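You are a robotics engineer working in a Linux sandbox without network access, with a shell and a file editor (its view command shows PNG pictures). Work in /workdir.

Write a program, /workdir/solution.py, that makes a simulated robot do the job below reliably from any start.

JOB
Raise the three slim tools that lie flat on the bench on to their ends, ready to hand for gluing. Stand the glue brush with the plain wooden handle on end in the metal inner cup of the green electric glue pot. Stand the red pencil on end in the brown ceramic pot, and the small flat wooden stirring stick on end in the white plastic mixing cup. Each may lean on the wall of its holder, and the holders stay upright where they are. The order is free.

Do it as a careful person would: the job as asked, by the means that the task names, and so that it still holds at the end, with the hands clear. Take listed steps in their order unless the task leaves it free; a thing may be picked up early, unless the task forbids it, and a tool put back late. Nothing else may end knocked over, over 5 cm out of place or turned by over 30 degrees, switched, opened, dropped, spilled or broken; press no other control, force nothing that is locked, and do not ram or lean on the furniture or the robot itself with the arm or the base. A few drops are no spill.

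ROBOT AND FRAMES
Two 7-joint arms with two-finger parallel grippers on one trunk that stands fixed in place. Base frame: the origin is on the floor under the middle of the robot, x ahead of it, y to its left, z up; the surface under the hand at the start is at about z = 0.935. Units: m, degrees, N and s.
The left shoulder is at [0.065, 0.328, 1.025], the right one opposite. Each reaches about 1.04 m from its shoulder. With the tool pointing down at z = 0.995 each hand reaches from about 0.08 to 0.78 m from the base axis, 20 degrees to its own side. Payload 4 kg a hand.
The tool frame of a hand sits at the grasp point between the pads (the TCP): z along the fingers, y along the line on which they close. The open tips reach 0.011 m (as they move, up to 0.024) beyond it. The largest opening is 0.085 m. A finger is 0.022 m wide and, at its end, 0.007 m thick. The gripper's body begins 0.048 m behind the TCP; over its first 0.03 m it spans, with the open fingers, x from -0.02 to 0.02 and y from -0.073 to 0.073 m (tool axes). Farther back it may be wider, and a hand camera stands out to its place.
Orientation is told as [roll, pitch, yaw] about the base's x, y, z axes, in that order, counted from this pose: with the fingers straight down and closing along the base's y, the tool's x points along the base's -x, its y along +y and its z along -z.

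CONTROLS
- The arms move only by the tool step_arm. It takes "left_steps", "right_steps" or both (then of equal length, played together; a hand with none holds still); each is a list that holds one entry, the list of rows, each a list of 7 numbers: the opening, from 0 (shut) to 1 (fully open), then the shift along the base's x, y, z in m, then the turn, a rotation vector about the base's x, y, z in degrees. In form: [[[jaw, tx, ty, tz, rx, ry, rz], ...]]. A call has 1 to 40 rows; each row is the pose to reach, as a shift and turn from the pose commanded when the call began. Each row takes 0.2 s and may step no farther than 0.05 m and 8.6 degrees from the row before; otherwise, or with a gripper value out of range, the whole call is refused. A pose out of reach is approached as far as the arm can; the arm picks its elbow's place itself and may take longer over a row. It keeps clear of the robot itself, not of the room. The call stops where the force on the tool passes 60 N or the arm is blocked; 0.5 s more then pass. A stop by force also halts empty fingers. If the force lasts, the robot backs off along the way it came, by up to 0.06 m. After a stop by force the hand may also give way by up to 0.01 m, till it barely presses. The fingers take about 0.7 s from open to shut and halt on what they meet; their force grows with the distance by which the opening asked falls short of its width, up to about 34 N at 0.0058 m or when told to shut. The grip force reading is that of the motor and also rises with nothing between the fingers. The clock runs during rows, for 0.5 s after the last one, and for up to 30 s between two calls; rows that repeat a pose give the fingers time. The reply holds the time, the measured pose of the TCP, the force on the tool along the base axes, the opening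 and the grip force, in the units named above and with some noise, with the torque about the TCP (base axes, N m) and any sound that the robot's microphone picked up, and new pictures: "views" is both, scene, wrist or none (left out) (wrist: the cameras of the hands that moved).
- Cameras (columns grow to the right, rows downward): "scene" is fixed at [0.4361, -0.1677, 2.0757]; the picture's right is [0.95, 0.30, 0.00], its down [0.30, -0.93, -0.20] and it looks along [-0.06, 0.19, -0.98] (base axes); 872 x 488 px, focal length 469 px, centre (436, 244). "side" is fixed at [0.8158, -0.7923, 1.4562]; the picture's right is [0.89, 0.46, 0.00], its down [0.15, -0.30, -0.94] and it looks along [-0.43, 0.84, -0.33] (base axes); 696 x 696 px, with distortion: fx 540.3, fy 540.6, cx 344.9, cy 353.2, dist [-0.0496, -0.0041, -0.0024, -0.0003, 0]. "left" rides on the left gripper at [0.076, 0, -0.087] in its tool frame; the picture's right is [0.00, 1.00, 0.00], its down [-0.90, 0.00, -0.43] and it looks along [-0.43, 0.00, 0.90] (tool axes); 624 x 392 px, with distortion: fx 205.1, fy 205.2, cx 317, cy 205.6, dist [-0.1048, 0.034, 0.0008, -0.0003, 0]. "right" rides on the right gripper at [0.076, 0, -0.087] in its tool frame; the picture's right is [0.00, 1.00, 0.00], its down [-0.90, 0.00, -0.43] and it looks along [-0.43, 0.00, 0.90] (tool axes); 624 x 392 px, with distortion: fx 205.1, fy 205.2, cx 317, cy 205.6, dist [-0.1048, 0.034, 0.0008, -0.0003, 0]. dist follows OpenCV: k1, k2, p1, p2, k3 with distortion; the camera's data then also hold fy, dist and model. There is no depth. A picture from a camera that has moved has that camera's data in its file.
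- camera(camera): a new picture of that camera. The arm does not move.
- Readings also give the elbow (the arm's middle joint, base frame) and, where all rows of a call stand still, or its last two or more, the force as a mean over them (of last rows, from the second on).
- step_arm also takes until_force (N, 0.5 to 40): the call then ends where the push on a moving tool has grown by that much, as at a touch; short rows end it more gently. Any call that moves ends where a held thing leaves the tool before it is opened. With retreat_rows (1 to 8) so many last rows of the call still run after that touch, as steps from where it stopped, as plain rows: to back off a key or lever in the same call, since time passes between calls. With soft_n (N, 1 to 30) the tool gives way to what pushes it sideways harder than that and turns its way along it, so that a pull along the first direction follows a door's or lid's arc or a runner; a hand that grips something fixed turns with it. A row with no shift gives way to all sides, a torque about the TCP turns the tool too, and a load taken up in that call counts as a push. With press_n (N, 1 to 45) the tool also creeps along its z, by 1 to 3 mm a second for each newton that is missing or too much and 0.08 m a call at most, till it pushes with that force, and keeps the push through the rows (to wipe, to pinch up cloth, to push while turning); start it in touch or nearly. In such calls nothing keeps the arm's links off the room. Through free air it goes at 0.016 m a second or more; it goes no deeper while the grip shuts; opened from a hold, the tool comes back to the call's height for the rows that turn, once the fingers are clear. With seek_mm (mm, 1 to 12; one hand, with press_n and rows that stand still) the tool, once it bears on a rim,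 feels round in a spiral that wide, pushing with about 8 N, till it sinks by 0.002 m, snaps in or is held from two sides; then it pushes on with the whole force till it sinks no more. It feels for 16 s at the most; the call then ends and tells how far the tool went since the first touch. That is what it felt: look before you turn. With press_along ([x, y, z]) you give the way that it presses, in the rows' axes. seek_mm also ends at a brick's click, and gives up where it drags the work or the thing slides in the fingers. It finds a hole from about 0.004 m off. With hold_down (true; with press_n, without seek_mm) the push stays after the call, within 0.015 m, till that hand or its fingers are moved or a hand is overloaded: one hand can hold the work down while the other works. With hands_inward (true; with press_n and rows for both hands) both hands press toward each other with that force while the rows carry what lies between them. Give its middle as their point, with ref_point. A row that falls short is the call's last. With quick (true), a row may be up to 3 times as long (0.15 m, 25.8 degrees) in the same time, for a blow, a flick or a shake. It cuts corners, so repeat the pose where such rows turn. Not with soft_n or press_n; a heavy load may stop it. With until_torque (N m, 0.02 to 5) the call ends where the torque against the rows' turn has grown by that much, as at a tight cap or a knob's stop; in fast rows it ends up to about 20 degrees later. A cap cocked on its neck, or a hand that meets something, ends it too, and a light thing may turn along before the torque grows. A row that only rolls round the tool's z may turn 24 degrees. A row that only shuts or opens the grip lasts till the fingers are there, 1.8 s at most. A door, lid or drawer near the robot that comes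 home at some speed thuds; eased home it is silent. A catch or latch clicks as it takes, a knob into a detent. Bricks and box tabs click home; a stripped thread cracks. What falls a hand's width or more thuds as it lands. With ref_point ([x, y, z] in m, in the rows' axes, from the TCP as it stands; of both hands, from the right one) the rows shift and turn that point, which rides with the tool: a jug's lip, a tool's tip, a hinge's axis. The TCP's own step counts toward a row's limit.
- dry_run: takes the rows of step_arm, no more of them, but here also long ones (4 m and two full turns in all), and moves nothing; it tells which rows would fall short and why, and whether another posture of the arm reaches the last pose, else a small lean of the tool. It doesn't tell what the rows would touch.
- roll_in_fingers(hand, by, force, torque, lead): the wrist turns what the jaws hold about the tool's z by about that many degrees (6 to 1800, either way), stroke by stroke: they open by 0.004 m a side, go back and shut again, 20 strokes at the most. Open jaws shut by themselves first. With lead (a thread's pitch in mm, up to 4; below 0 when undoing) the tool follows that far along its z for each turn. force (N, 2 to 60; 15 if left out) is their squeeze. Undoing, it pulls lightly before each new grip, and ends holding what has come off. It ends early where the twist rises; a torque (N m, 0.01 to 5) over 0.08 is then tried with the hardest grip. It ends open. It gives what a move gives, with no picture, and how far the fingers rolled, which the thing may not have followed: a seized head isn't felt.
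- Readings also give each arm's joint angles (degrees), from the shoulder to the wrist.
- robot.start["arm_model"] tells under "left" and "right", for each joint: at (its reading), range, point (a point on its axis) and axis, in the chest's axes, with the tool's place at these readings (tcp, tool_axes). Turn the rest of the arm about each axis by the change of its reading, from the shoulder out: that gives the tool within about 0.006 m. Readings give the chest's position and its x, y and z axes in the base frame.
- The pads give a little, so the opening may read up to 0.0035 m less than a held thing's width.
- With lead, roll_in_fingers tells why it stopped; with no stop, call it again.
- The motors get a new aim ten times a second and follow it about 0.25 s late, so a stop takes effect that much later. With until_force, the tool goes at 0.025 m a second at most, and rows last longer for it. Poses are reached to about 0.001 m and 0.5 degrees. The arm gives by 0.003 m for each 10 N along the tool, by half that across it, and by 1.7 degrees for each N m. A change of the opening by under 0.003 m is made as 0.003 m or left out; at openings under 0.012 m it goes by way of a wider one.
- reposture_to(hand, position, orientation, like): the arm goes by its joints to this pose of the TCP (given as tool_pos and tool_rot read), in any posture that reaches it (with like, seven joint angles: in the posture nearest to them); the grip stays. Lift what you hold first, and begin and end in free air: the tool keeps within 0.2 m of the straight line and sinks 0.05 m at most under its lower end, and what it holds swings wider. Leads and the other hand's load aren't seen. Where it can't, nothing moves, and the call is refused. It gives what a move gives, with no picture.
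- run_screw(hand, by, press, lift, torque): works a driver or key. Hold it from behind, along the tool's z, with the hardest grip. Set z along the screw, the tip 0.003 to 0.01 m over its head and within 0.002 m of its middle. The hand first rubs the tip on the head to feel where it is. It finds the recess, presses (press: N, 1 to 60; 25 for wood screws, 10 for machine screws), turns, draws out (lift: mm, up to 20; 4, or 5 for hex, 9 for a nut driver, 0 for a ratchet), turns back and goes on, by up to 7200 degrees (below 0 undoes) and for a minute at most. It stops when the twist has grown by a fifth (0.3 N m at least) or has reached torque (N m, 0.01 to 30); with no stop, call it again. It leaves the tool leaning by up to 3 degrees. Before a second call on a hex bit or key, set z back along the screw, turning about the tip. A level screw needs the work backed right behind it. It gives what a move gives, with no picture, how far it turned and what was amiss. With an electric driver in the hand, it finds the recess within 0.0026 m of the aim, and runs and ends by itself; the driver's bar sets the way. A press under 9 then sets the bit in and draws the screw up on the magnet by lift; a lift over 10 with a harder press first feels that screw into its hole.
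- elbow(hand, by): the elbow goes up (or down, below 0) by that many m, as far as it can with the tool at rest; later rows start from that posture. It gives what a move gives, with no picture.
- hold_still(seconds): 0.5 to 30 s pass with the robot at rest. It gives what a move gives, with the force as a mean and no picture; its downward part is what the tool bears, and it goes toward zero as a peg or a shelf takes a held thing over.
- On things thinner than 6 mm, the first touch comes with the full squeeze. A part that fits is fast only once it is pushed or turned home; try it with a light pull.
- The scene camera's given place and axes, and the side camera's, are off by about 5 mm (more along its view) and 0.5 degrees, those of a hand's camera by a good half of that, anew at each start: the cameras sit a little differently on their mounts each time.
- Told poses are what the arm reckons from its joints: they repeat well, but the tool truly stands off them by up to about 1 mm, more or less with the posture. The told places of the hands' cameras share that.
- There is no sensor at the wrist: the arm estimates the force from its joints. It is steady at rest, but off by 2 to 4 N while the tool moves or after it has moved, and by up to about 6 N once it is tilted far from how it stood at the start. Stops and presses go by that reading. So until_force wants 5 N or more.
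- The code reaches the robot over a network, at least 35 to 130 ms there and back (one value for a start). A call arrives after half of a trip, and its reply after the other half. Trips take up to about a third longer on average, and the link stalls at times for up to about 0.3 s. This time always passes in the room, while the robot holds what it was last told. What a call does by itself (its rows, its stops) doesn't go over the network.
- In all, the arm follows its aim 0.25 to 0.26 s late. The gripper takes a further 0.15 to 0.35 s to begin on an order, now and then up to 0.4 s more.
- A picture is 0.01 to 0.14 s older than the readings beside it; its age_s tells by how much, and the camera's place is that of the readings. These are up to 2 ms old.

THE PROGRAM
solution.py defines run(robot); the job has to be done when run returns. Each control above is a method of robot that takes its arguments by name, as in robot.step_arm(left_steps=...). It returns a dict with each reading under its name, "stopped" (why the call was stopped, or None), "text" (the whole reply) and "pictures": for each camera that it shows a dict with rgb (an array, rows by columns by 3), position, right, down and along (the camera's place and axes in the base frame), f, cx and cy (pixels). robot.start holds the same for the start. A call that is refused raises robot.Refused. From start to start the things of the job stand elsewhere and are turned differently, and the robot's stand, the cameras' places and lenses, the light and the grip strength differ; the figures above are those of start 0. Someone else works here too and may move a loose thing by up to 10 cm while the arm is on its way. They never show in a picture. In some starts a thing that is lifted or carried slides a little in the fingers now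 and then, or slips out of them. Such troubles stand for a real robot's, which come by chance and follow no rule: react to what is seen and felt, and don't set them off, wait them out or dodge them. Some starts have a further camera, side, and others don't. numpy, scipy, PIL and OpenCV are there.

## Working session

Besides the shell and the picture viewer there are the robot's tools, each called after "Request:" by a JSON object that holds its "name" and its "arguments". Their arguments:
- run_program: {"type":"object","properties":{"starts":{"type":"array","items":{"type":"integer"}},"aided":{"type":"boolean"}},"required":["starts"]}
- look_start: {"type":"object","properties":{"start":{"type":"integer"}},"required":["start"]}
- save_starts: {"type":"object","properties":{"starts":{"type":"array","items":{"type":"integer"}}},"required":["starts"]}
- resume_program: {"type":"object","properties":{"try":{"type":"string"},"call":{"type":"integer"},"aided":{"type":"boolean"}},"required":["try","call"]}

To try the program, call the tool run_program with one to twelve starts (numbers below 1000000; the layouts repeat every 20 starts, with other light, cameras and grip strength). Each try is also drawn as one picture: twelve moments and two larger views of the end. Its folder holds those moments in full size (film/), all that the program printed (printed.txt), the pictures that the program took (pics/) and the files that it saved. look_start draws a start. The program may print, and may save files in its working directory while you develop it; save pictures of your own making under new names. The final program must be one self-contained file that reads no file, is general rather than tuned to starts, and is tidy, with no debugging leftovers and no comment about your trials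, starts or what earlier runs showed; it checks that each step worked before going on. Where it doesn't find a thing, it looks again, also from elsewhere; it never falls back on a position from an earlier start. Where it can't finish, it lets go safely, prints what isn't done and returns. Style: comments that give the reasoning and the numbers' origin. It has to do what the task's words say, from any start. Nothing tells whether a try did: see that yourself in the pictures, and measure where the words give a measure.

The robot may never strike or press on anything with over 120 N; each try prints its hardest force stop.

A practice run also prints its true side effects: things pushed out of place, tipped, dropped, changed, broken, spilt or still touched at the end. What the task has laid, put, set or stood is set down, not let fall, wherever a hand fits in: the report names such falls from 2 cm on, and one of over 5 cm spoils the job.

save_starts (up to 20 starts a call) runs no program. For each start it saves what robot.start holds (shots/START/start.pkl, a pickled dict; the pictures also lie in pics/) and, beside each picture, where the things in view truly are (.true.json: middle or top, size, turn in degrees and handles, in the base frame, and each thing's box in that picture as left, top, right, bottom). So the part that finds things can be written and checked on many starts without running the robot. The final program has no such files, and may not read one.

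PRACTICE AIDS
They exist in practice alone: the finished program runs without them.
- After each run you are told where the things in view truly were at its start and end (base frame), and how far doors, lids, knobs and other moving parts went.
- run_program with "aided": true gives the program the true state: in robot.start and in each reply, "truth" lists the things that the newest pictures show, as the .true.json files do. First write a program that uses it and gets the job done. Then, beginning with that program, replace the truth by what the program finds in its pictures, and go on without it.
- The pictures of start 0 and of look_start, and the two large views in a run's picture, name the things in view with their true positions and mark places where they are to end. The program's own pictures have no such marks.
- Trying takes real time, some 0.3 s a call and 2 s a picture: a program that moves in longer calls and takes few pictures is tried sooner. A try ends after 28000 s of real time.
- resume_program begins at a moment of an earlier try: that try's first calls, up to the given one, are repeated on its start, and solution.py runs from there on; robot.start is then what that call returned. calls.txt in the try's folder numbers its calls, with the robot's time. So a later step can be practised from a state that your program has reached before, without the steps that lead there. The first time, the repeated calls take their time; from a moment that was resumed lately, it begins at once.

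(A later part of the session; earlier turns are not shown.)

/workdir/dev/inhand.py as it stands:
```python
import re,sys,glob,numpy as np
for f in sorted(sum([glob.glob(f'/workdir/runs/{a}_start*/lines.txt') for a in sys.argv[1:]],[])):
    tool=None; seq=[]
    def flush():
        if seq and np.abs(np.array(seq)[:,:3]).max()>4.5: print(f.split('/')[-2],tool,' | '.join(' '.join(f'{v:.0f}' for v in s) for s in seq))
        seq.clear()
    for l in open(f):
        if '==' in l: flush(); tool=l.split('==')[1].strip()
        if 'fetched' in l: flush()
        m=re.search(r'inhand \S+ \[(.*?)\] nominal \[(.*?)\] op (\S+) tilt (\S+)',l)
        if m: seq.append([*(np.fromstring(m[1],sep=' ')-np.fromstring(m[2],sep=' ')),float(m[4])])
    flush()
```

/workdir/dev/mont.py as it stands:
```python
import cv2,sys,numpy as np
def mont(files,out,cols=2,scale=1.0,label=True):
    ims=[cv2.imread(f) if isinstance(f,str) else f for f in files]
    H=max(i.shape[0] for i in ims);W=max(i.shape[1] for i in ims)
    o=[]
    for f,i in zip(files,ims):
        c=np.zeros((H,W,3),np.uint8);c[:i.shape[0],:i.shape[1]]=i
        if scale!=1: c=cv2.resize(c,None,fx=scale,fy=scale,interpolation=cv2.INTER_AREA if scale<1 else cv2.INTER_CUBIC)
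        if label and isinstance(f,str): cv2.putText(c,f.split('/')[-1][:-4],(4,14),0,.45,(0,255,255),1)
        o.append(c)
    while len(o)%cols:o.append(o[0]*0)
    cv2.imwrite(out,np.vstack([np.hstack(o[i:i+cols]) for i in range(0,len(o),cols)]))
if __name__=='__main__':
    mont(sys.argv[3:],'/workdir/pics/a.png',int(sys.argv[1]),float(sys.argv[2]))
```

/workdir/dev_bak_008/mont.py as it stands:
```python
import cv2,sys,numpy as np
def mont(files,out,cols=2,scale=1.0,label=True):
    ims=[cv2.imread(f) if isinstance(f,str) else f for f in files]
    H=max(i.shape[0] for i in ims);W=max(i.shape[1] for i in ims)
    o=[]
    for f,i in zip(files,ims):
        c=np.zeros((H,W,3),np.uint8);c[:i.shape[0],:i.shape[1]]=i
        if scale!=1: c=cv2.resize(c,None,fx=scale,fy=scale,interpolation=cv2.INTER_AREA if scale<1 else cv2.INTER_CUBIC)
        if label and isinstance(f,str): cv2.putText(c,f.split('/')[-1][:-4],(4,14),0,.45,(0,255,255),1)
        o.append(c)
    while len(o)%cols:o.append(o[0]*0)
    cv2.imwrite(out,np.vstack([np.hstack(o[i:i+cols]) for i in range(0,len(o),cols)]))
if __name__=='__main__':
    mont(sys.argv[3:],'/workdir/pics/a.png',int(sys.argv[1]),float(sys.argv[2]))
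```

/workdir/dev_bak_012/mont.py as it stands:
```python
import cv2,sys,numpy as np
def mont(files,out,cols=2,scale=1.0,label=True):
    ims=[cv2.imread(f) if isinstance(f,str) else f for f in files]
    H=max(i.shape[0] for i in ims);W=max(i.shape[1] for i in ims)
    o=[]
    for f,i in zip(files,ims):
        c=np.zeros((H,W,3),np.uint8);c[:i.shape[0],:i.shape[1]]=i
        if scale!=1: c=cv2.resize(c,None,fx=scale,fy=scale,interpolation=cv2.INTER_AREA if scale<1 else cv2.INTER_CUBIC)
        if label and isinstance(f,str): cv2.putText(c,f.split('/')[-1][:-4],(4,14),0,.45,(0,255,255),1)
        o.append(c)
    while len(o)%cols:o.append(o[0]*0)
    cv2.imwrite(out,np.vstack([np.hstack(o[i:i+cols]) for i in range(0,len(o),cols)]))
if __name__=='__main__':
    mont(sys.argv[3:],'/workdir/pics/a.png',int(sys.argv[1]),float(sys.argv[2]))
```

```bash
cd /workdir; cat dev/spy.py; cat dev/show.py; cat runs/015_start32/lines.txt | cut -c1-200 | head -150
```

```text
# ---- development wrapper: logs only ----
_run=run
def run(robot):
    import pickle,time,traceback,sys
    np.set_printoptions(precision=3,suppress=True,linewidth=200)
    T={}; LOG=[]; HELD=[]; LINES=[]; st={'t':0.,'tool':None,'job':None}
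    TN={POT:'glue pot liner',JAR:'brush jar',CUP:'mixing cup'}; NAMES=set(TN.values())|{t.name for t in TOOLS}
    def say(*a): LINES.append(f"{st['t']:6.1f} "+' '.join(map(str,a)))
    def upd(r):
        for t in r.get('truth') or []:
            if t['name'] in NAMES:
                o=T.get(t['name']); T[t['name']]=t
                if o and t['name'] in TN.values() and np.linalg.norm(np.subtract(o['centre'],t['centre']))>.004: say('!!HOLDER SHIFT',t['name'],o['centre'],t['centre'],t['tilt'])
                elif o and o['centre'][2]<.95 and t['centre'][2]<.95 and np.linalg.norm(np.subtract(o['centre'],t['centre']))>.008: say('!!TOOL SHIFT',t['name'],o['centre'],t['centre'],o['yaw'],t['yaw'])
    upd(robot.start)
    def chain():
        f=sys._getframe(2); out=[]
        while f:
            if f.f_code.co_name in Job.__dict__ and f.f_code.co_name not in('run','attempt'): out.append(f.f_code.co_name)
            f=f.f_back
        return '/'.join(out[::-1])
    class R:
        start=robot.start; Refused=robot.Refused
        def __getattr__(s,n):
            def call(**k):
                try: r=getattr(robot,n)(**k)
                except robot.Refused as e: say('!!REFUSED',n,chain(),str(e)[:200]); raise
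                st['t']=r.get('clock',st['t']); upd(r)
                if n=='dry_run' and 'short' in r['text']: say('!!DRY',chain(),r['text'][-170:])
                if n=='reposture_to': say(' reposture',chain(),k['hand'],np.round(k['like']).tolist())
                if n=='step_arm' and 'out of reach' in r['text']: say('!!REACH',chain(),[l for l in r['text'].split('\n') if 'out of reach' in l][0][-150:])
                if r.get('stopped'): say('!!STOP',chain(),r['stopped'][:110])
                if n=='camera':
                    c=k['camera']; h=[h for h in st['job'].hands if h.name==c]; h=h[0] if h else None
                    t=st['tool']; seen=[x['name'] for x in r.get('truth') or []]
                    LOG.append((chain(),t and t.name,h and h.name,h and h.pose,h and h.opening,r['pictures'][c],dict(T)))
                    st['n']=len(LOG)-1; HELD.append(st.get('held'))
                    for g in st['job'].hands:
                        if t and t.name in seen and .003<g.opening<.02:
                            x=T[t.name]; say('   inhand',chain(),((np.array(x['centre'])-g.pose[:3])@axes_of(g.pose)*1000).round(1),'nominal',st.get('nom'),'op',g.opening,'tilt',x['tilt'])
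                return r
            return call
    def wrapf(name,post):
        f=getattr(Job,name)
        def g(self,*a,**k):
            st['job']=self
            if name=='attempt': st['tool']=a[0]; say('==',a[0].name)
            r=f(self,*a,**k); post(self,r,*a); return r
        setattr(Job,name,g)
    G=globals(); m0=G['match']; s0=G['match_standing']
    def m(view,thing,near,reach,*a,**k):
        s,p=m0(view,thing,near,reach,*a,**k); st.setdefault('M',[]).append((st.get('n'),thing.name,np.array(near),reach,s,p.copy())); x=T.get(TN.get(thing,thing.name)); e=''
        if x:
            d=np.linalg.norm(p[:2]-x['centre'][:2]); e=f'err {1000*d:.0f}'+(' !!FALSE' if d>.03 and s>=SURE[thing] else '')
        say('   match',st.get('n'),chain(),thing.name,f'{s:.2f}',p,e); return s,p
    def ms(view,tool,c):
        s=s0(view,tool,c); x=T.get(tool.name,{}); S=st.setdefault('S',[])
        if S and (S[-1][0]!=st.get('n')-1 or S[-1][1] is not tool): S.clear()
        S.append((st.get('n'),tool,s)); two=np.sort([a[2] for a in S],0)[-2].max() if len(S)>1 else -1
        say('   standing',st.get('n'),tool.name,f'{s.max():.2f} two {two:.2f}','true',x.get('tilt'),x.get('foot_top_z')); return s
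    l0=Job.lift
    def lf(self,hand,tool,held):
        self.robot.camera(camera=hand.name); a=hand.aim; l0(self,hand,tool,held); say(' lifted',(hand.aim-a)[:2])
    Job.lift=lf
    g0=Job.glimpse
    def gl(self,holder):
        h=[h for h in self.hands if h.holding()]
        if h and h[0].pose[4]<-50 and h[0].pose[2]>holder.rim+.12: self.robot.camera(camera=h[0].name)
        return g0(self,holder)
    Job.glimpse=gl
    G['print']=lambda *a:say('!!PRINT',*a)
    G['match']=m; G['match_standing']=ms
    def ph(s,p,t):
        h=pinch_pose(t,rod_at(t,s.places[t]),p[1])[1]; st['held']=h; st['nom']=(1000*(h.foot+h.axis*t.length/2)).round(1)
        say(' plan',t.name,p[0].name,tuple(p[1]),p[0].joints.round().tolist(),st.pop('pc',''))
    wrapf('attempt',lambda *a:0); wrapf('hover',ph)
    wrapf('fetch',lambda s,r,t:say(' fetched')); wrapf('stand',lambda s,r,*a:say(' stood',r))
    p0=Hand.play
    def play(self,poses,**k):
        r=p0(self,poses,**k)
        if not r and not self.stopped: say('!!SHORT',chain(),self.pose,poses[-1],self.joints)
        return r
    Hand.play=play
    P0=G['plan_pick']
    def pp(hand,*a):
        r=P0(hand,*a); st.setdefault('pc',[]).append((hand.name,len(r),round(min([p.cost for p in r],default=-1),1))); return r
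    G['plan_pick']=pp
    exec(EXPERIMENT,G,dict(say=say,T=T,st=st,robot=robot))
    t0=time.process_time()
    try: _run(R())
    except Exception: say('!!CRASH',traceback.format_exc())
    st['tool']=None; R().camera(camera='scene')
    say('END cpu',round(time.process_time()-t0),[(t.name,T[t.name]['tilt']) for t in TOOLS if t.name in T])
    pickle.dump([h and tuple(h) for h in HELD],open('held.pkl','wb')); pickle.dump(st['M'],open('matches.pkl','wb')); pickle.dump(LOG,open('log.pkl','wb')); open('lines.txt','w').write('\n'.join(LINES)+'\n')
import sys,pickle,glob; sys.path.insert(0,'/workdir/dev')
from mont import *
# usage: show.py cols scale run:idx,idx ...
L=[]
for a in sys.argv[3:]:
    r,ix=a.split(':'); d=glob.glob('/workdir/runs/'+r.replace('_','_start'))[0]; LOG=pickle.load(open(d+'/log.pkl','rb'))
    for i in ix.split(','):
        im=LOG[int(i)][5]['rgb'][...,::-1].copy()
        if im.shape[1]!=624: im=cv2.resize(im,(624,349),interpolation=cv2.INTER_AREA)
        cv2.putText(im,f'{r}:{i} {LOG[int(i)][0]}',(4,14),0,.45,(0,255,0),1); L.append(im)
mont(L,'/workdir/pics/a.png',int(sys.argv[1]),float(sys.argv[2]))
   0.0 == glue brush
   5.7  reposture survey/make_way left [-105.0, 28.0, -119.0, 84.0, 26.0, 108.0, -135.0]
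   9.8    match 0 survey/overview/find glue pot 0.93 [0.767 0.147] err 8
   9.8    match 0 survey/overview/find mixing cup 1.00 [0.393 0.123] err 9
   9.8    match 0 survey/overview/find brown pot 1.00 [ 0.495 -0.316] err 7
   9.8    match 0 survey/overview/find glue brush 0.94 [  0.344   0.228 180.312] err 8
   9.8    match 0 survey/overview/find stirring stick 0.95 [  0.335  -0.015 136.892] err 9
   9.8    match 0 survey/overview/find pencil 0.72 [  0.386  -0.406 205.446] err 6
  16.9    match 1 survey/locate/scan/find glue pot 0.47 [0.771 0.157] err 8
  19.8    match 2 survey/locate/scan/find mixing cup 0.94 [0.4   0.132] err 5
  19.8    match 2 survey/locate/scan/find glue brush 0.34 [ 0.269  0.168 84.042] err 104
  19.8    match 2 survey/locate/scan/find stirring stick 0.77 [  0.339  -0.003 137.013] err 7
  26.1    match 3 survey/locate/scan/find brown pot 1.00 [ 0.498 -0.317] err 5
  26.1    match 3 survey/locate/scan/find pencil 0.99 [  0.391  -0.405 203.675] err 2
  35.3  plan glue brush left (False, 15, 0.04) [-61.0, 33.0, -132.0, 118.0, 39.0, 83.0, -79.0] [('left', 7, np.float64(20.7)), ('right', 0, -1)]
  35.3    match 4 fetch/scan/find mixing cup 1.00 [0.403 0.127] err 3
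  35.3    match 4 fetch/scan/find glue brush 0.95 [  0.356   0.231 180.032] err 6
  35.3    match 4 fetch/scan/find stirring stick 0.82 [  0.344  -0.008 137.097] err 3
  41.1    match 5 fetch/still_there glue brush 0.81 [  0.355   0.231 179.967] err 5
  45.6    inhand fetch [33.9 -0.  28.3] nominal [39.8  0.  29.9] op 0.0137 tilt 90
  48.2  lifted [0.06 0.  ]
  48.2  fetched
  50.0 !!STOP stand/bring stopped in row 6 (left hand): the held thing left the tool; the commanded pose is now the measured one
  50.0 !!PRINT Setback with the glue brush: the left hand didn't arrive (stopped in row 6 (left hand): the held thing left the tool; the commanded pose is now the measured one).
  54.5 == stirring stick
  58.6    match 7 survey/overview/find glue pot 0.93 [0.767 0.147] err 8
  58.6    match 7 survey/overview/find mixing cup 1.00 [0.393 0.123] err 8
  58.6    match 7 survey/overview/find brown pot 1.00 [ 0.495 -0.316] err 7
  58.6    match 7 survey/overview/find glue brush 0.97 [  0.359   0.228 186.077] err 7
  58.6    match 7 survey/overview/find stirring stick 0.94 [  0.335  -0.016 136.804] err 9
  58.6    match 7 survey/overview/find pencil 0.76 [  0.386  -0.406 205.278] err 6
  66.0    match 8 survey/locate/scan/find glue pot 0.50 [0.772 0.155] err 6
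  76.4  plan stirring stick right (False, 15, 0.034) [60.0, 20.0, -8.0, 81.0, 17.0, 85.0, -112.0] [('left', 29, np.float64(16.2)), ('right', 49, np.float64(4.7))]
  76.4    match 9 fetch/scan/find mixing cup 0.89 [0.393 0.123] err 8
  76.4    match 9 fetch/scan/find glue brush 0.39 [0.267 0.173 6.244] err 115
  76.4    match 9 fetch/scan/find stirring stick 0.98 [  0.336  -0.01  137.594] err 5
  82.3    match 10 fetch/still_there stirring stick 0.94 [  0.338  -0.011 136.295] err 3
  86.8    inhand fetch [36.4 -1.  33.9] nominal [32.8  0.  33.1] op 0.0122 tilt 1
  89.0 !!TOOL SHIFT stirring stick [0.34, -0.01, 0.938] [0.368, -0.019, 0.938] -43.0 -43.0
  89.0 !!STOP fetch/lift stopped in row 9 (right hand): the held thing left the tool; the commanded pose is now the measured one
  89.0 !!PRINT Setback with the stirring stick: the right hand didn't arrive (stopped in row 9 (right hand): the held thing left the tool; the commanded pose is now the measured one).
  93.2 == pencil
 100.1  reposture survey/make_way right [75.0, -28.0, 61.0, 84.0, 26.0, 108.0, -45.0]
 100.1    match 12 survey/overview/find glue pot 0.93 [0.767 0.147] err 9
 100.1    match 12 survey/overview/find mixing cup 1.00 [0.393 0.123] err 8
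 100.1    match 12 survey/overview/find brown pot 1.00 [ 0.495 -0.316] err 7
 100.1    match 12 survey/overview/find glue brush 0.98 [  0.359   0.228 186.472] err 8
 100.1    match 12 survey/overview/find stirring stick 0.94 [  0.361  -0.025 136.674] err 9
 100.1    match 12 survey/overview/find pencil 0.73 [  0.386  -0.406 205.386] err 6
 108.7    match 13 survey/locate/scan/find glue pot 0.46 [0.772 0.155] err 6
 118.2  plan pencil right (False, 15, 0.032) [85.0, -49.0, 52.0, 113.0, 41.0, 85.0, -14.0] [('left', 0, -1), ('right', 83, np.float64(7.0))]
 118.2    match 14 fetch/scan/find brown pot 0.60 [ 0.496 -0.319] err 8
 118.2    match 14 fetch/scan/find pencil 0.98 [  0.39   -0.407 202.219] err 3
 124.0    match 15 fetch/still_there pencil 0.98 [  0.39   -0.406 203.056] err 3
 128.5    inhand fetch [33.7  0.8 32. ] nominal [31.1 -0.  31.7] op 0.0076 tilt 1
 130.9  lifted [0.03 0.  ]
 130.9  fetched
 136.5    inhand stand/bring [32.3  0.2 33.6] nominal [31.1 -0.  31.7] op 0.0068 tilt 60
 136.5    match 17 stand/bring/find brown pot 0.80 [ 0.499 -0.305] err 8
 136.5    inhand stand/glimpse/scene [32.3  0.2 33.6] nominal [31.1 -0.  31.7] op 0.0068 tilt 60
 136.5    match 18 stand/glimpse brown pot 1.00 [ 0.495 -0.316] err 7
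 138.8    inhand stand [33.   0.8 33.3] nominal [31.1 -0.  31.7] op 0.0068 tilt 95
 138.8    inhand stand/glimpse/scene [33.1  0.4 32.5] nominal [31.1 -0.  31.7] op 0.0068 tilt 95
 138.8    match 20 stand/glimpse brown pot 0.97 [ 0.495 -0.316] err 7
 144.5    inhand stand/glimpse/scene [33.1  0.1 33. ] nominal [31.1 -0.  31.7] op 0.0068 tilt 95
 144.5    match 21 stand/glimpse brown pot 0.94 [ 0.495 -0.317] err 7
 148.5  stood None
 148.5    standing 22 pencil 0.85 two -1.00 true 117 [0.937, 1.092]
 151.5    standing 23 pencil 0.93 two 0.83 true 117 [0.937, 1.092]
 158.5  reposture make_way right [75.0, -28.0, 61.0, 84.0, 26.0, 108.0, -135.0]
 158.5    match 24 overview/find pencil 0.46 [  0.482  -0.435 253.656] err 106
 162.1 == glue brush
 162.1    match 25 survey/overview/find glue pot 0.93 [0.766 0.147] err 9
 162.1    match 25 survey/overview/find mixing cup 1.00 [0.393 0.123] err 9
 162.1    match 25 survey/overview/find brown pot 0.97 [ 0.495 -0.317] err 7
 162.1    match 25 survey/overview/find glue brush 0.97 [  0.359   0.228 186.206] err 8
 162.1    match 25 survey/overview/find stirring stick 0.93 [  0.361  -0.025 136.66 ] err 9
 168.3    match 26 survey/locate/scan/find glue pot 0.51 [0.772 0.156] err 7
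 169.5    standing 27 glue brush 0.84 two -1.00 true 90 [0.932, 0.955]
 171.5    standing 28 glue brush 0.79 two 0.68 true 90 [0.932, 0.955]
 172.9    standing 29 glue brush 0.81 two 0.79 true 90 [0.932, 0.955]
 175.5    standing 30 glue brush 0.84 two 0.79 true 90 [0.932, 0.955]
 176.9    standing 31 glue brush 0.86 two 0.84 true 90 [0.932, 0.955]
 176.9 == stirring stick
 180.6    match 32 survey/overview/find glue pot 0.93 [0.767 0.147] err 9
 180.6    match 32 survey/overview/find mixing cup 1.00 [0.393 0.123] err 8
 180.6    match 32 survey/overview/find brown pot 0.97 [ 0.495 -0.317] err 7
 180.6    match 32 survey/overview/find stirring stick 0.94 [  0.361  -0.025 136.585] err 9
 185.0    match 33 survey/locate/scan/find glue pot 0.45 [0.77  0.155] err 7
 196.1  plan stirring stick right (False, 30, 0.034) [89.0, 24.0, 28.0, 82.0, 18.0, 85.0, -109.0] [('left', 28, np.float64(17.0)), ('right', 30, np.float64(8.6))]
 196.1    match 34 fetch/scan/find mixing cup 0.74 [0.393 0.122] err 9
 196.1    match 34 fetch/scan/find stirring stick 0.97 [  0.364  -0.02  136.584] err 5
 201.8    match 35 fetch/still_there stirring stick 0.96 [  0.364  -0.02  136.542] err 5
 206.2    inhand fetch [30.3 -1.6 45.5] nominal [27.9 -0.  43.6] op 0.0122 tilt 0
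 209.0  lifted [ 0.06 -0.06]
 209.0  fetched
 212.5    inhand stand/bring [29.6 -0.8 46. ] nominal [27.9 -0.  43.6] op 0.0122 tilt 74
 212.5    match 37 stand/bring/find mixing cup 0.86 [0.394 0.13 ] err 7
 212.5    inhand stand/glimpse/scene [29.6 -0.8 46. ] nominal [27.9 -0.  43.6] op 0.0122 tilt 74
 212.5    match 38 stand/glimpse mixing cup 0.99 [0.392 0.123] err 9
 214.4    inhand stand [31.3 -0.1 46.8] nominal [27.9 -0.  43.6] op 0.0122 tilt 98
 214.4    inhand stand/glimpse/scene [31.3 -0.1 46.8] nominal [27.9 -0.  43.6] op 0.0122 tilt 98
 214.4    match 40 stand/glimpse mixing cup 0.91 [0.392 0.123] err 9
 220.1    inhand stand/glimpse/scene [31.4 -0.5 46.8] nominal [27.9 -0.  43.6] op 0.0122 tilt 99
 220.1    match 41 stand/glimpse mixing cup 0.89 [0.392 0.123] err 8
 223.9  stood None
 223.9    standing 42 stirring stick 1.00 two -1.00 true 125 [0.939, 1.074]
 227.3    standing 43 stirring stick 1.00 two 0.92 true 125 [0.939, 1.074]
 234.8  reposture make_way right [75.0, -28.0, 61.0, 84.0, 26.0, 108.0, -135.0]
 234.8    match 44 overview/find glue brush 0.97 [  0.359   0.228 186.262] err 8
 234.8    match 44 overview/find pencil 0.45 [  0.482  -0.435 253.778] err 106
 234.8    match 44 overview/find stirring stick 0.41 [ 0.247  0.212 11.729] err 191
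 243.8    standing 45 glue brush 0.90 two -1.00 true 90 [0.932, 0.955]
 245.6    standing 46 glue brush 0.80 two 0.66 true 90 [0.932, 0.955]
 246.9    standing 47 glue brush 0.79 two 0.79 true 90 [0.932, 0.955]
 249.4    standing 48 glue brush 0.84 two 0.79 true 90 [0.932, 0.955]
 250.7    standing 49 glue brush 0.81 two 0.81 true 90 [0.932, 0.955]
 254.6 == glue brush
 254.6    match 50 survey/overview/find glue pot 0.93 [0.767 0.147] err 9
 254.6    match 50 survey/overview/find mixing cup 0.92 [0.392 0.123] err 8
 254.6    match 50 survey/overview/find brown pot 0.98 [ 0.495 -0.317] err 7
 254.6    match 50 survey/overview/find glue brush 0.98 [  0.359   0.228 186.251] err 8
 259.8    match 51 survey/locate/scan/find glue pot 0.46 [0.773 0.156] err 6
 261.1    standing 52 glue brush 0.85 two -1.00 true 90 [0.932, 0.955]
 262.9    standing 53 glue brush 0.80 two 0.66 true 90 [0.932, 0.955]
 264.3    standing 54 glue brush 0.80 two 0.80 true 90 [0.932, 0.955]
 266.8    standing 55 glue brush 0.87 two 0.80 true 90 [0.932, 0.955]
 268.2    standing 56 glue brush 0.87 two 0.87 true 90 [0.932, 0.955]
 275.9  reposture make_way left [-105.0, 28.0, -119.0, 84.0, 26.0, 108.0, -45.0]
 275.9    match 57 overview/find glue brush 0.98 [  0.359   0.228 186.445] err 8
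 275.9    match 57 overview/find pencil 0.46 [  0.482  -0.435 253.873] err 106
 275.9    match 57 overview/find stirring stick 0.42 [ 0.246  0.213 11.006] err 192
 284.6    standing 58 glue brush 0.81 two -1.00 true 90 [0.932, 0.955]
 287.0    standing 59 glue brush 0.72 two 0.63 true 90 [0.932, 0.955]
 288.4    standing 60 glue brush 0.69 two 0.69 true 90 [0.932, 0.955]
 290.7    standing 61 glue brush 0.78 two 0.78 true 90 [0.932, 0.955]
 292.1    standing 62 glue brush 0.77 two 0.78 true 90 [0.932, 0.955]
 299.9  reposture make_way left [-105.0, 28.0, -119.0, 84.0, 26.0, 108.0, -135.0]
 299.9 == glue brush
 299.9    match 63 survey/overview/find glue pot 0.93 [0.767 0.147] err 9
 299.9    match 63 survey/overview/find mixing cup 0.93 [0.392 0.123] err 8
 299.9    match 63 survey/overview/find brown pot 0.98 [ 0.495 -0.317] err 7
 299.9    match 63 survey/overview/find glue brush 0.97 [  0.359   0.229 186.133] err 7
 305.2    match 64 survey/locate/scan/find glue pot 0.44 [0.772 0.156] err 7
 306.5    standing 65 glue brush 0.87 two -1.00 true 90 [0.932, 0.955]
 308.4    standing 66 glue brush 0.83 two 0.71 true 90 [0.932, 0.955]
 309.8    standing 67 glue brush 0.80 two 0.80 true 90 [0.932, 0.955]
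 311.6    standing 68 glue brush 0.89 two 0.84 true 90 [0.932, 0.955]
 315.1    match 69 overview/find glue brush 0.98 [  0.359   0.228 186.339] err 8
 315.1    match 69 overview/find pencil 0.46 [  0.481  -0.435 253.599] err 106
```

```bash
cd /workdir; python dev/show.py 3 0.8 015_32:27,28,29,30,31,55; cat runs/015_start36/lines.txt | cut -c1-200 | sed -n 1,140p
```

```text
   0.0 == glue brush
   5.7  reposture survey/make_way left [-105.0, 28.0, -119.0, 85.0, 26.0, 108.0, -135.0]
  11.3  reposture survey/make_way right [-105.0, 28.0, -119.0, 85.0, 26.0, 108.0, -135.0]
  11.3    match 0 survey/overview/find glue pot 0.87 [0.676 0.146] err 4
  11.3    match 0 survey/overview/find mixing cup 0.97 [0.361 0.008] err 6
  11.3    match 0 survey/overview/find brown pot 1.00 [ 0.38  -0.229] err 10
  11.3    match 0 survey/overview/find glue brush 0.97 [  0.249   0.228 179.907] err 5
  11.3    match 0 survey/overview/find stirring stick 0.93 [ 0.235 -0.071  1.647] err 9
  11.3    match 0 survey/overview/find pencil 0.55 [  0.256  -0.238 254.205] err 11
  18.1    match 1 survey/locate/scan/find glue pot 0.45 [0.67  0.154] err 6
  18.1    match 1 survey/locate/scan/find pencil 0.26 [  0.422   0.045 329.268] err 318
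  21.4    match 2 survey/locate/scan/find mixing cup 1.00 [0.362 0.018] err 4
  21.4    match 2 survey/locate/scan/find brown pot 0.86 [ 0.38  -0.212] err 7
  21.4    match 2 survey/locate/scan/find glue brush 0.36 [ 0.163  0.126 12.849] err 138
  21.4    match 2 survey/locate/scan/find stirring stick 0.87 [ 0.24  -0.06   2.374] err 4
  21.4    match 2 survey/locate/scan/find pencil 0.63 [ 0.27  -0.187 75.051] err 42 !!FALSE
  28.8    match 3 survey/locate/scan/find mixing cup 0.66 [0.361 0.014] err 2
  28.8    match 3 survey/locate/scan/find brown pot 1.00 [ 0.381 -0.22 ] err 1
  28.8    match 3 survey/locate/scan/find stirring stick 0.90 [ 0.237 -0.062  3.179] err 2
  28.8    match 3 survey/locate/scan/find pencil 0.98 [  0.259  -0.228 252.92 ] err 1
  43.1  reposture fetch/hover left [75.0, -28.0, 61.0, 85.0, 26.0, 108.0, 45.0]
  46.4  plan glue brush left (False, 15, 0.04) [22.0, -30.0, -15.0, 124.0, 1.0, 72.0, -36.0] [('left', 17, np.float64(26.9)), ('right', 1, np.float64(61.1))]
  46.4    match 4 fetch/scan/find mixing cup 0.21 [0.366 0.016] err 3
  46.4    match 4 fetch/scan/find glue brush 0.93 [  0.255   0.233 179.769] err 5
  52.2    match 5 fetch/still_there glue brush 0.79 [  0.254   0.236 178.019] err 5
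  57.1    inhand fetch [36.5  0.7 29.4] nominal [39.8 -0.  29.9] op 0.0132 tilt 92
  59.1 !!TOOL SHIFT glue brush [0.251, 0.236, 0.943] [0.265, 0.223, 0.943] -93.0 -92.0
  59.1 !!STOP fetch/lift stopped in row 7 (left hand): the held thing left the tool; the commanded pose is now the measured one
  59.1 !!PRINT Setback with the glue brush: the left hand didn't arrive (stopped in row 7 (left hand): the held thing left the tool; the commanded pose is now the measured one).
  64.1 == stirring stick
  70.3  reposture survey/make_way left [75.0, -28.0, 61.0, 85.0, 26.0, 108.0, 45.0]
  70.3    match 7 survey/overview/find glue pot 0.86 [0.676 0.146] err 4
  70.3    match 7 survey/overview/find mixing cup 0.97 [0.361 0.008] err 6
  70.3    match 7 survey/overview/find brown pot 1.00 [ 0.38  -0.229] err 10
  70.3    match 7 survey/overview/find glue brush 0.96 [  0.264   0.218 177.688] err 5
  70.3    match 7 survey/overview/find stirring stick 0.92 [ 0.235 -0.071  1.684] err 9
  70.3    match 7 survey/overview/find pencil 0.54 [  0.256  -0.238 254.11 ] err 11
  79.5    match 8 survey/locate/scan/find glue pot 0.44 [0.668 0.15 ] err 7
  86.5  reposture fetch/hover left [75.0, -28.0, 61.0, 85.0, 26.0, 108.0, 45.0]
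  90.9  plan stirring stick left (True, 15, 0.06) [71.0, 14.0, -20.0, 90.0, 20.0, 78.0, -98.0] [('left', 6, np.float64(27.8)), ('right', 4, np.float64(42.0))]
  90.9    match 9 fetch/scan/find mixing cup 0.08 [0.341 0.086] err 76
  90.9    match 9 fetch/scan/find brown pot 0.39 [ 0.33  -0.165] err 75
  90.9    match 9 fetch/scan/find stirring stick 0.90 [ 0.243 -0.061  2.464] err 4
  90.9    match 9 fetch/scan/find pencil 0.99 [  0.262  -0.225 253.219] err 4
  96.9    match 10 fetch/still_there stirring stick 0.83 [ 0.242 -0.062  2.502] err 3
 101.5    inhand fetch [54.3  0.4 38.8] nominal [57.9  0.  39.9] op 0.012 tilt 0
 104.3  lifted [ 0.06 -0.03]
 104.3  fetched
 108.6 !!HOLDER SHIFT mixing cup [0.363, 0.014, 0.978] [0.355, 0.035, 0.978] 0
 108.6    inhand stand/bring [33.4 -0.2 79.4] nominal [57.9  0.  39.9] op 0.012 tilt 94
 108.6    match 12 stand/bring/find mixing cup 0.87 [0.354 0.039] err 4
 110.9    inhand stand/bring [33.8 -0.7 78.6] nominal [57.9  0.  39.9] op 0.012 tilt 94
 110.9    match 13 stand/bring/find mixing cup 0.95 [0.355 0.04 ] err 5
 110.9    inhand stand/glimpse/scene [33.9  0.3 78.5] nominal [57.9  0.  39.9] op 0.012 tilt 94
 110.9    match 14 stand/glimpse mixing cup 0.72 [0.353 0.029] err 6
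 113.4    inhand stand [33.7 -0.7 78.9] nominal [57.9  0.  39.9] op 0.012 tilt 134
 113.4    inhand stand/glimpse/scene [33.7  0.3 78.8] nominal [57.9  0.  39.9] op 0.012 tilt 133
 113.4    match 16 stand/glimpse mixing cup 0.57 [0.354 0.028] err 7
 119.3 !!HOLDER SHIFT mixing cup [0.355, 0.035, 0.978] [0.357, 0.05, 0.978] 0
 119.3    inhand stand/glimpse/scene [32.5 -0.5 80. ] nominal [57.9  0.  39.9] op 0.012 tilt 134
 119.3    match 17 stand/glimpse mixing cup 0.58 [0.355 0.044] err 6
 124.2    inhand stand/bring [34.5  0.  78.1] nominal [57.9  0.  39.9] op 0.012 tilt 92
 124.2    match 18 stand/bring/find mixing cup 0.89 [0.356 0.054] err 5
 124.2    inhand stand/glimpse/scene [35.2 -0.1 77.4] nominal [57.9  0.  39.9] op 0.012 tilt 92
 124.2    match 19 stand/glimpse mixing cup 0.70 [0.356 0.044] err 6
 126.7    inhand stand [35.4 -1.  78.1] nominal [57.9  0.  39.9] op 0.012 tilt 132
 126.7    inhand stand/glimpse/scene [35.4 -1.  78.1] nominal [57.9  0.  39.9] op 0.012 tilt 132
 126.7    match 21 stand/glimpse mixing cup 0.42 [0.355 0.044] err 6
 132.6 !!HOLDER SHIFT mixing cup [0.357, 0.05, 0.978] [0.359, 0.067, 0.978] 0
 132.6    inhand stand/glimpse/scene [33.6 -0.9 80.1] nominal [57.9  0.  39.9] op 0.012 tilt 133
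 132.6    match 22 stand/glimpse mixing cup 0.59 [0.357 0.062] err 5
 137.3    inhand stand/bring [36.8  0.3 77. ] nominal [57.9  0.  39.9] op 0.012 tilt 91
 137.3    match 23 stand/bring/find mixing cup 0.91 [0.359 0.072] err 5
 137.3    inhand stand/glimpse/scene [36.8  0.3 77. ] nominal [57.9  0.  39.9] op 0.012 tilt 91
 137.3    match 24 stand/glimpse mixing cup 0.75 [0.357 0.062] err 5
 139.8    inhand stand [39.1 -0.1 75.4] nominal [57.9  0.  39.9] op 0.012 tilt 128
 139.8    inhand stand/glimpse/scene [39.1 -0.1 75.4] nominal [57.9  0.  39.9] op 0.012 tilt 128
 139.8    match 26 stand/glimpse mixing cup 0.61 [0.358 0.062] err 5
 145.7 !!HOLDER SHIFT mixing cup [0.359, 0.067, 0.978] [0.362, 0.092, 0.978] 0
 145.7    inhand stand/glimpse/scene [37.5  0.1 77.1] nominal [57.9  0.  39.9] op 0.012 tilt 130
 145.7    match 27 stand/glimpse mixing cup 0.58 [0.361 0.087] err 5
 148.1 !!PRINT Setback with the stirring stick: it doesn't go into the mixing cup.
 168.5 !!HOLDER SHIFT mixing cup [0.362, 0.092, 0.978] [0.399, -0.012, 0.969] 84
 171.4 !!STOP  stopped in row 10 (left hand): the force on the tool changed by as much as was asked; the commanded pose now l
 176.6 == pencil
 181.1    match 28 survey/overview/find glue pot 0.87 [0.676 0.146] err 4
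 181.1    match 28 survey/overview/find mixing cup 0.12 [0.156 0.358] err 443
 181.1    match 28 survey/overview/find brown pot 1.00 [ 0.38  -0.229] err 10
 181.1    match 28 survey/overview/find glue brush 0.97 [  0.264   0.218 177.767] err 5
 181.1    match 28 survey/overview/find stirring stick 0.95 [ 0.242 -0.071  1.564] err 9
 181.1    match 28 survey/overview/find pencil 0.54 [  0.256  -0.238 254.103] err 11
 190.1    match 29 survey/locate/scan/find glue pot 0.67 [0.67  0.149] err 5
 197.6    match 30 survey/locate/scan/find mixing cup 0.10 [0.409 0.056] err 68
 197.6    match 30 survey/locate/scan/find glue brush 0.97 [  0.269   0.222 176.726] err 4
 197.6    match 30 survey/locate/scan/find stirring stick 0.86 [ 0.25  -0.062  1.445] err 5
 199.8    match 31 survey/locate/scan/find mixing cup 0.21 [0.225 0.319] err 374
 199.8    match 31 survey/locate/scan/find glue brush 0.94 [  0.27    0.224 177.638] err 5
 207.3    match 32 survey/locate/scan/find mixing cup 0.20 [0.18  0.132] err 262
 207.3    match 32 survey/locate/scan/find brown pot 1.00 [ 0.383 -0.22 ] err 1
 207.3    match 32 survey/locate/scan/find stirring stick 0.92 [ 0.246 -0.063  2.137] err 0
 207.3    match 32 survey/locate/scan/find pencil 0.99 [  0.261  -0.228 253.585] err 1
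 210.1    match 33 survey/locate/scan/find mixing cup 0.16 [ 0.192 -0.272] err 332
 210.1    match 33 survey/locate/scan/find brown pot 1.00 [ 0.382 -0.219] err 0
 210.1    match 33 survey/locate/scan/find pencil 0.99 [  0.261  -0.227 253.073] err 2
 214.0    match 34 survey/locate/scan/find mixing cup 0.20 [ 0.44  -0.404] err 394
 214.0    match 34 survey/locate/scan/find brown pot 0.99 [ 0.381 -0.219] err 1
 214.0    match 34 survey/locate/scan/find pencil 0.99 [  0.26   -0.226 253.155] err 2
 216.9    match 35 survey/locate/scan/find mixing cup 0.19 [ 0.44  -0.304] err 295
 216.9    match 35 survey/locate/scan/find brown pot 1.00 [ 0.381 -0.22 ] err 2
 216.9    match 35 survey/locate/scan/find stirring stick 0.90 [ 0.244 -0.063  2.326] err 2
 216.9    match 35 survey/locate/scan/find pencil 0.86 [  0.259  -0.226 253.136] err 3
 223.6    match 36 survey/locate/scan/find mixing cup 0.21 [0.4  0.02] err 32
 223.6    match 36 survey/locate/scan/find glue brush 0.96 [  0.27    0.222 177.279] err 5
 223.6    match 36 survey/locate/scan/find stirring stick 0.92 [ 0.251 -0.062  1.594] err 5
 227.6    match 37 survey/locate/scan/find mixing cup 0.20 [0.155 0.296] err 393
 227.6    match 37 survey/locate/scan/find glue brush 0.95 [  0.265   0.228 177.737] err 5
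 235.5  reposture fetch/hover/make_way left [75.0, -28.0, 61.0, 85.0, 26.0, 108.0, -45.0]
 238.7  plan pencil right (False, 15, 0.06) [-106.0, -7.0, -143.0, 99.0, 5.0, 87.0, -144.0] [('left', 15, np.float64(10.8)), ('right', 95, np.float64(9.1))]
 238.7    match 38 fetch/scan/find mixing cup 0.23 [ 0.358 -0.078] err 77
 238.7    match 38 fetch/scan/find brown pot 1.00 [ 0.381 -0.218] err 1
 238.7    match 38 fetch/scan/find stirring stick 0.73 [ 0.243 -0.061  2.346] err 4
 238.7    match 38 fetch/scan/find pencil 0.99 [  0.258  -0.227 253.086] err 2
 245.0    match 39 fetch/still_there pencil 0.95 [  0.258  -0.227 252.772] err 2
 249.5    match 40 fetch/scan/find mixing cup 0.20 [ 0.194 -0.307] err 359
 249.5    match 40 fetch/scan/find brown pot 1.00 [ 0.382 -0.218] err 1
 249.5    match 40 fetch/scan/find stirring stick 0.73 [ 0.243 -0.061  2.479] err 3
 249.5    match 40 fetch/scan/find pencil 0.97 [  0.259  -0.226 253.105] err 3
 256.5  plan pencil right (False, 15, 0.06) [-103.0, -8.0, -140.0, 99.0, 4.0, 87.0, -144.0] [('left', 14, np.float64(22.4)), ('right', 100, np.float64(7.4))]
 256.5    match 41 fetch/scan/find mixing cup 0.22 [ 0.358 -0.077] err 77
 256.5    match 41 fetch/scan/find brown pot 1.00 [ 0.382 -0.218] err 1
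 256.5    match 41 fetch/scan/find stirring stick 0.73 [ 0.243 -0.061  2.302] err 3
 256.5    match 41 fetch/scan/find pencil 0.98 [  0.258  -0.227 253.16 ] err 2
 262.6    match 42 fetch/still_there pencil 0.95 [  0.258  -0.227 253.036] err 3
 267.1    match 43 fetch/scan/find mixing cup 0.22 [ 0.357 -0.076] err 77
 267.1    match 43 fetch/scan/find brown pot 1.00 [ 0.382 -0.218] err 1
 267.1    match 43 fetch/scan/find stirring stick 0.73 [ 0.243 -0.061  2.181] err 3
 267.1    match 43 fetch/scan/find pencil 0.98 [  0.258  -0.226 252.997] err 3
 277.8  plan pencil right (True, 15, 0.032) [-64.0, 54.0, -142.0, 120.0, 33.0, 90.0, -9.0] [('left', 15, np.float64(16.2)), ('right', 100, np.float64(9.6))]
 277.8    match 44 fetch/scan/find mixing cup 0.20 [ 0.168 -0.266] err 344
 277.8    match 44 fetch/scan/find brown pot 1.00 [ 0.385 -0.218] err 3
```

View /workdir/pics/a.png

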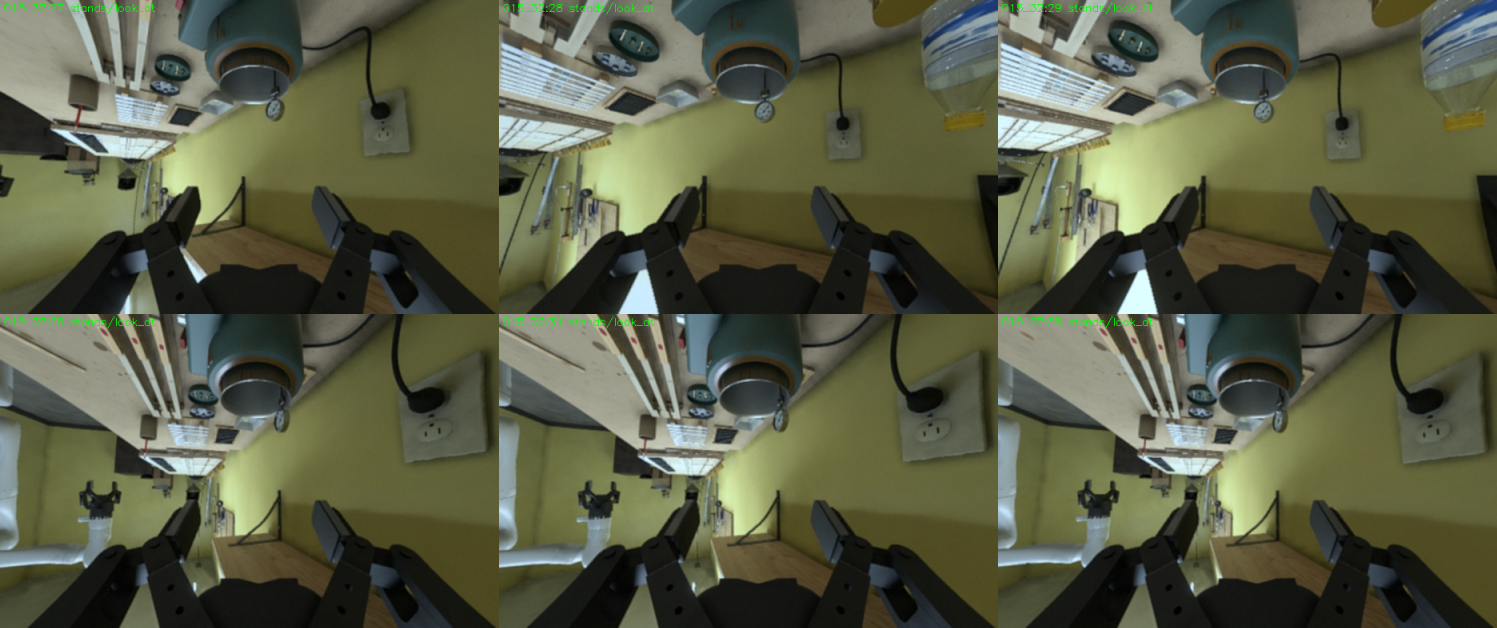

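```bash
cd /workdir; python dev/show.py 3 1.0 015_36:11,12,15,14,16,17; python dev/inhand.py 014 015 | tail -80
```

```text
014_start23 pencil -5 0 1 43 | -5 0 1 43 | -5 0 1 97 | -4 -1 2 97
014_start25 stirring stick -5 0 -2 57 | -5 1 -2 57 | -5 1 -2 57 | -4 -0 -2 98 | -5 0 -2 98
014_start26 glue brush -3 0 6 32 | -2 -1 6 32 | -2 -1 6 9 | -1 -0 8 10
014_start28 pencil 13 -0 4 59 | 13 -0 4 59 | 12 -0 3 95 | 12 -1 3 95
014_start31 glue brush -4 0 -2 33 | -4 0 -2 33 | -5 -1 -2 7 | -5 0 -1 8
014_start32 glue brush -6 -1 -2 33 | -6 -1 -2 33 | -6 -1 -1 10 | -4 -1 -1 9
014_start33 glue brush -5 -1 -1 32 | -5 -1 -1 32 | -5 -1 -0 9 | -5 -1 1 11
015_start23 pencil -5 -1 0 7
015_start23 pencil -5 -0 0 45 | -5 -0 0 45 | -6 -1 -0 96 | -6 -1 -0 96 | -6 -0 1 96
015_start32 glue brush -6 -0 -2 90
015_start35 glue brush 5 -0 3 29 | 5 -0 3 29 | 5 0 3 11 | 5 0 3 11 | 5 0 4 11
015_start35 pencil -5 1 -1 20
015_start35 pencil -5 0 0 62 | -5 0 0 62 | -5 0 1 97 | -5 0 1 97 | -5 0 1 97
015_start36 stirring stick -24 -0 40 94 | -24 -1 39 94 | -24 0 39 94 | -24 -1 39 134 | -24 0 39 133 | -25 -0 40 134 | -23 0 38 92 | -23 -0 38 92 | -22 -1 38 132 | -22 -1 38 132 | -24 -1 40 133 | -21 0 37 91 | -21 0 37 91 | -19 -0 36 128 | -19 -0 36 128 | -20 0 37 130
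015_start37 pencil -9 0 -5 1
015_start37 pencil -9 0 -5 74 | -9 0 -5 74 | -9 1 -5 96 | -9 1 -5 96 | -9 0 -6 96
```

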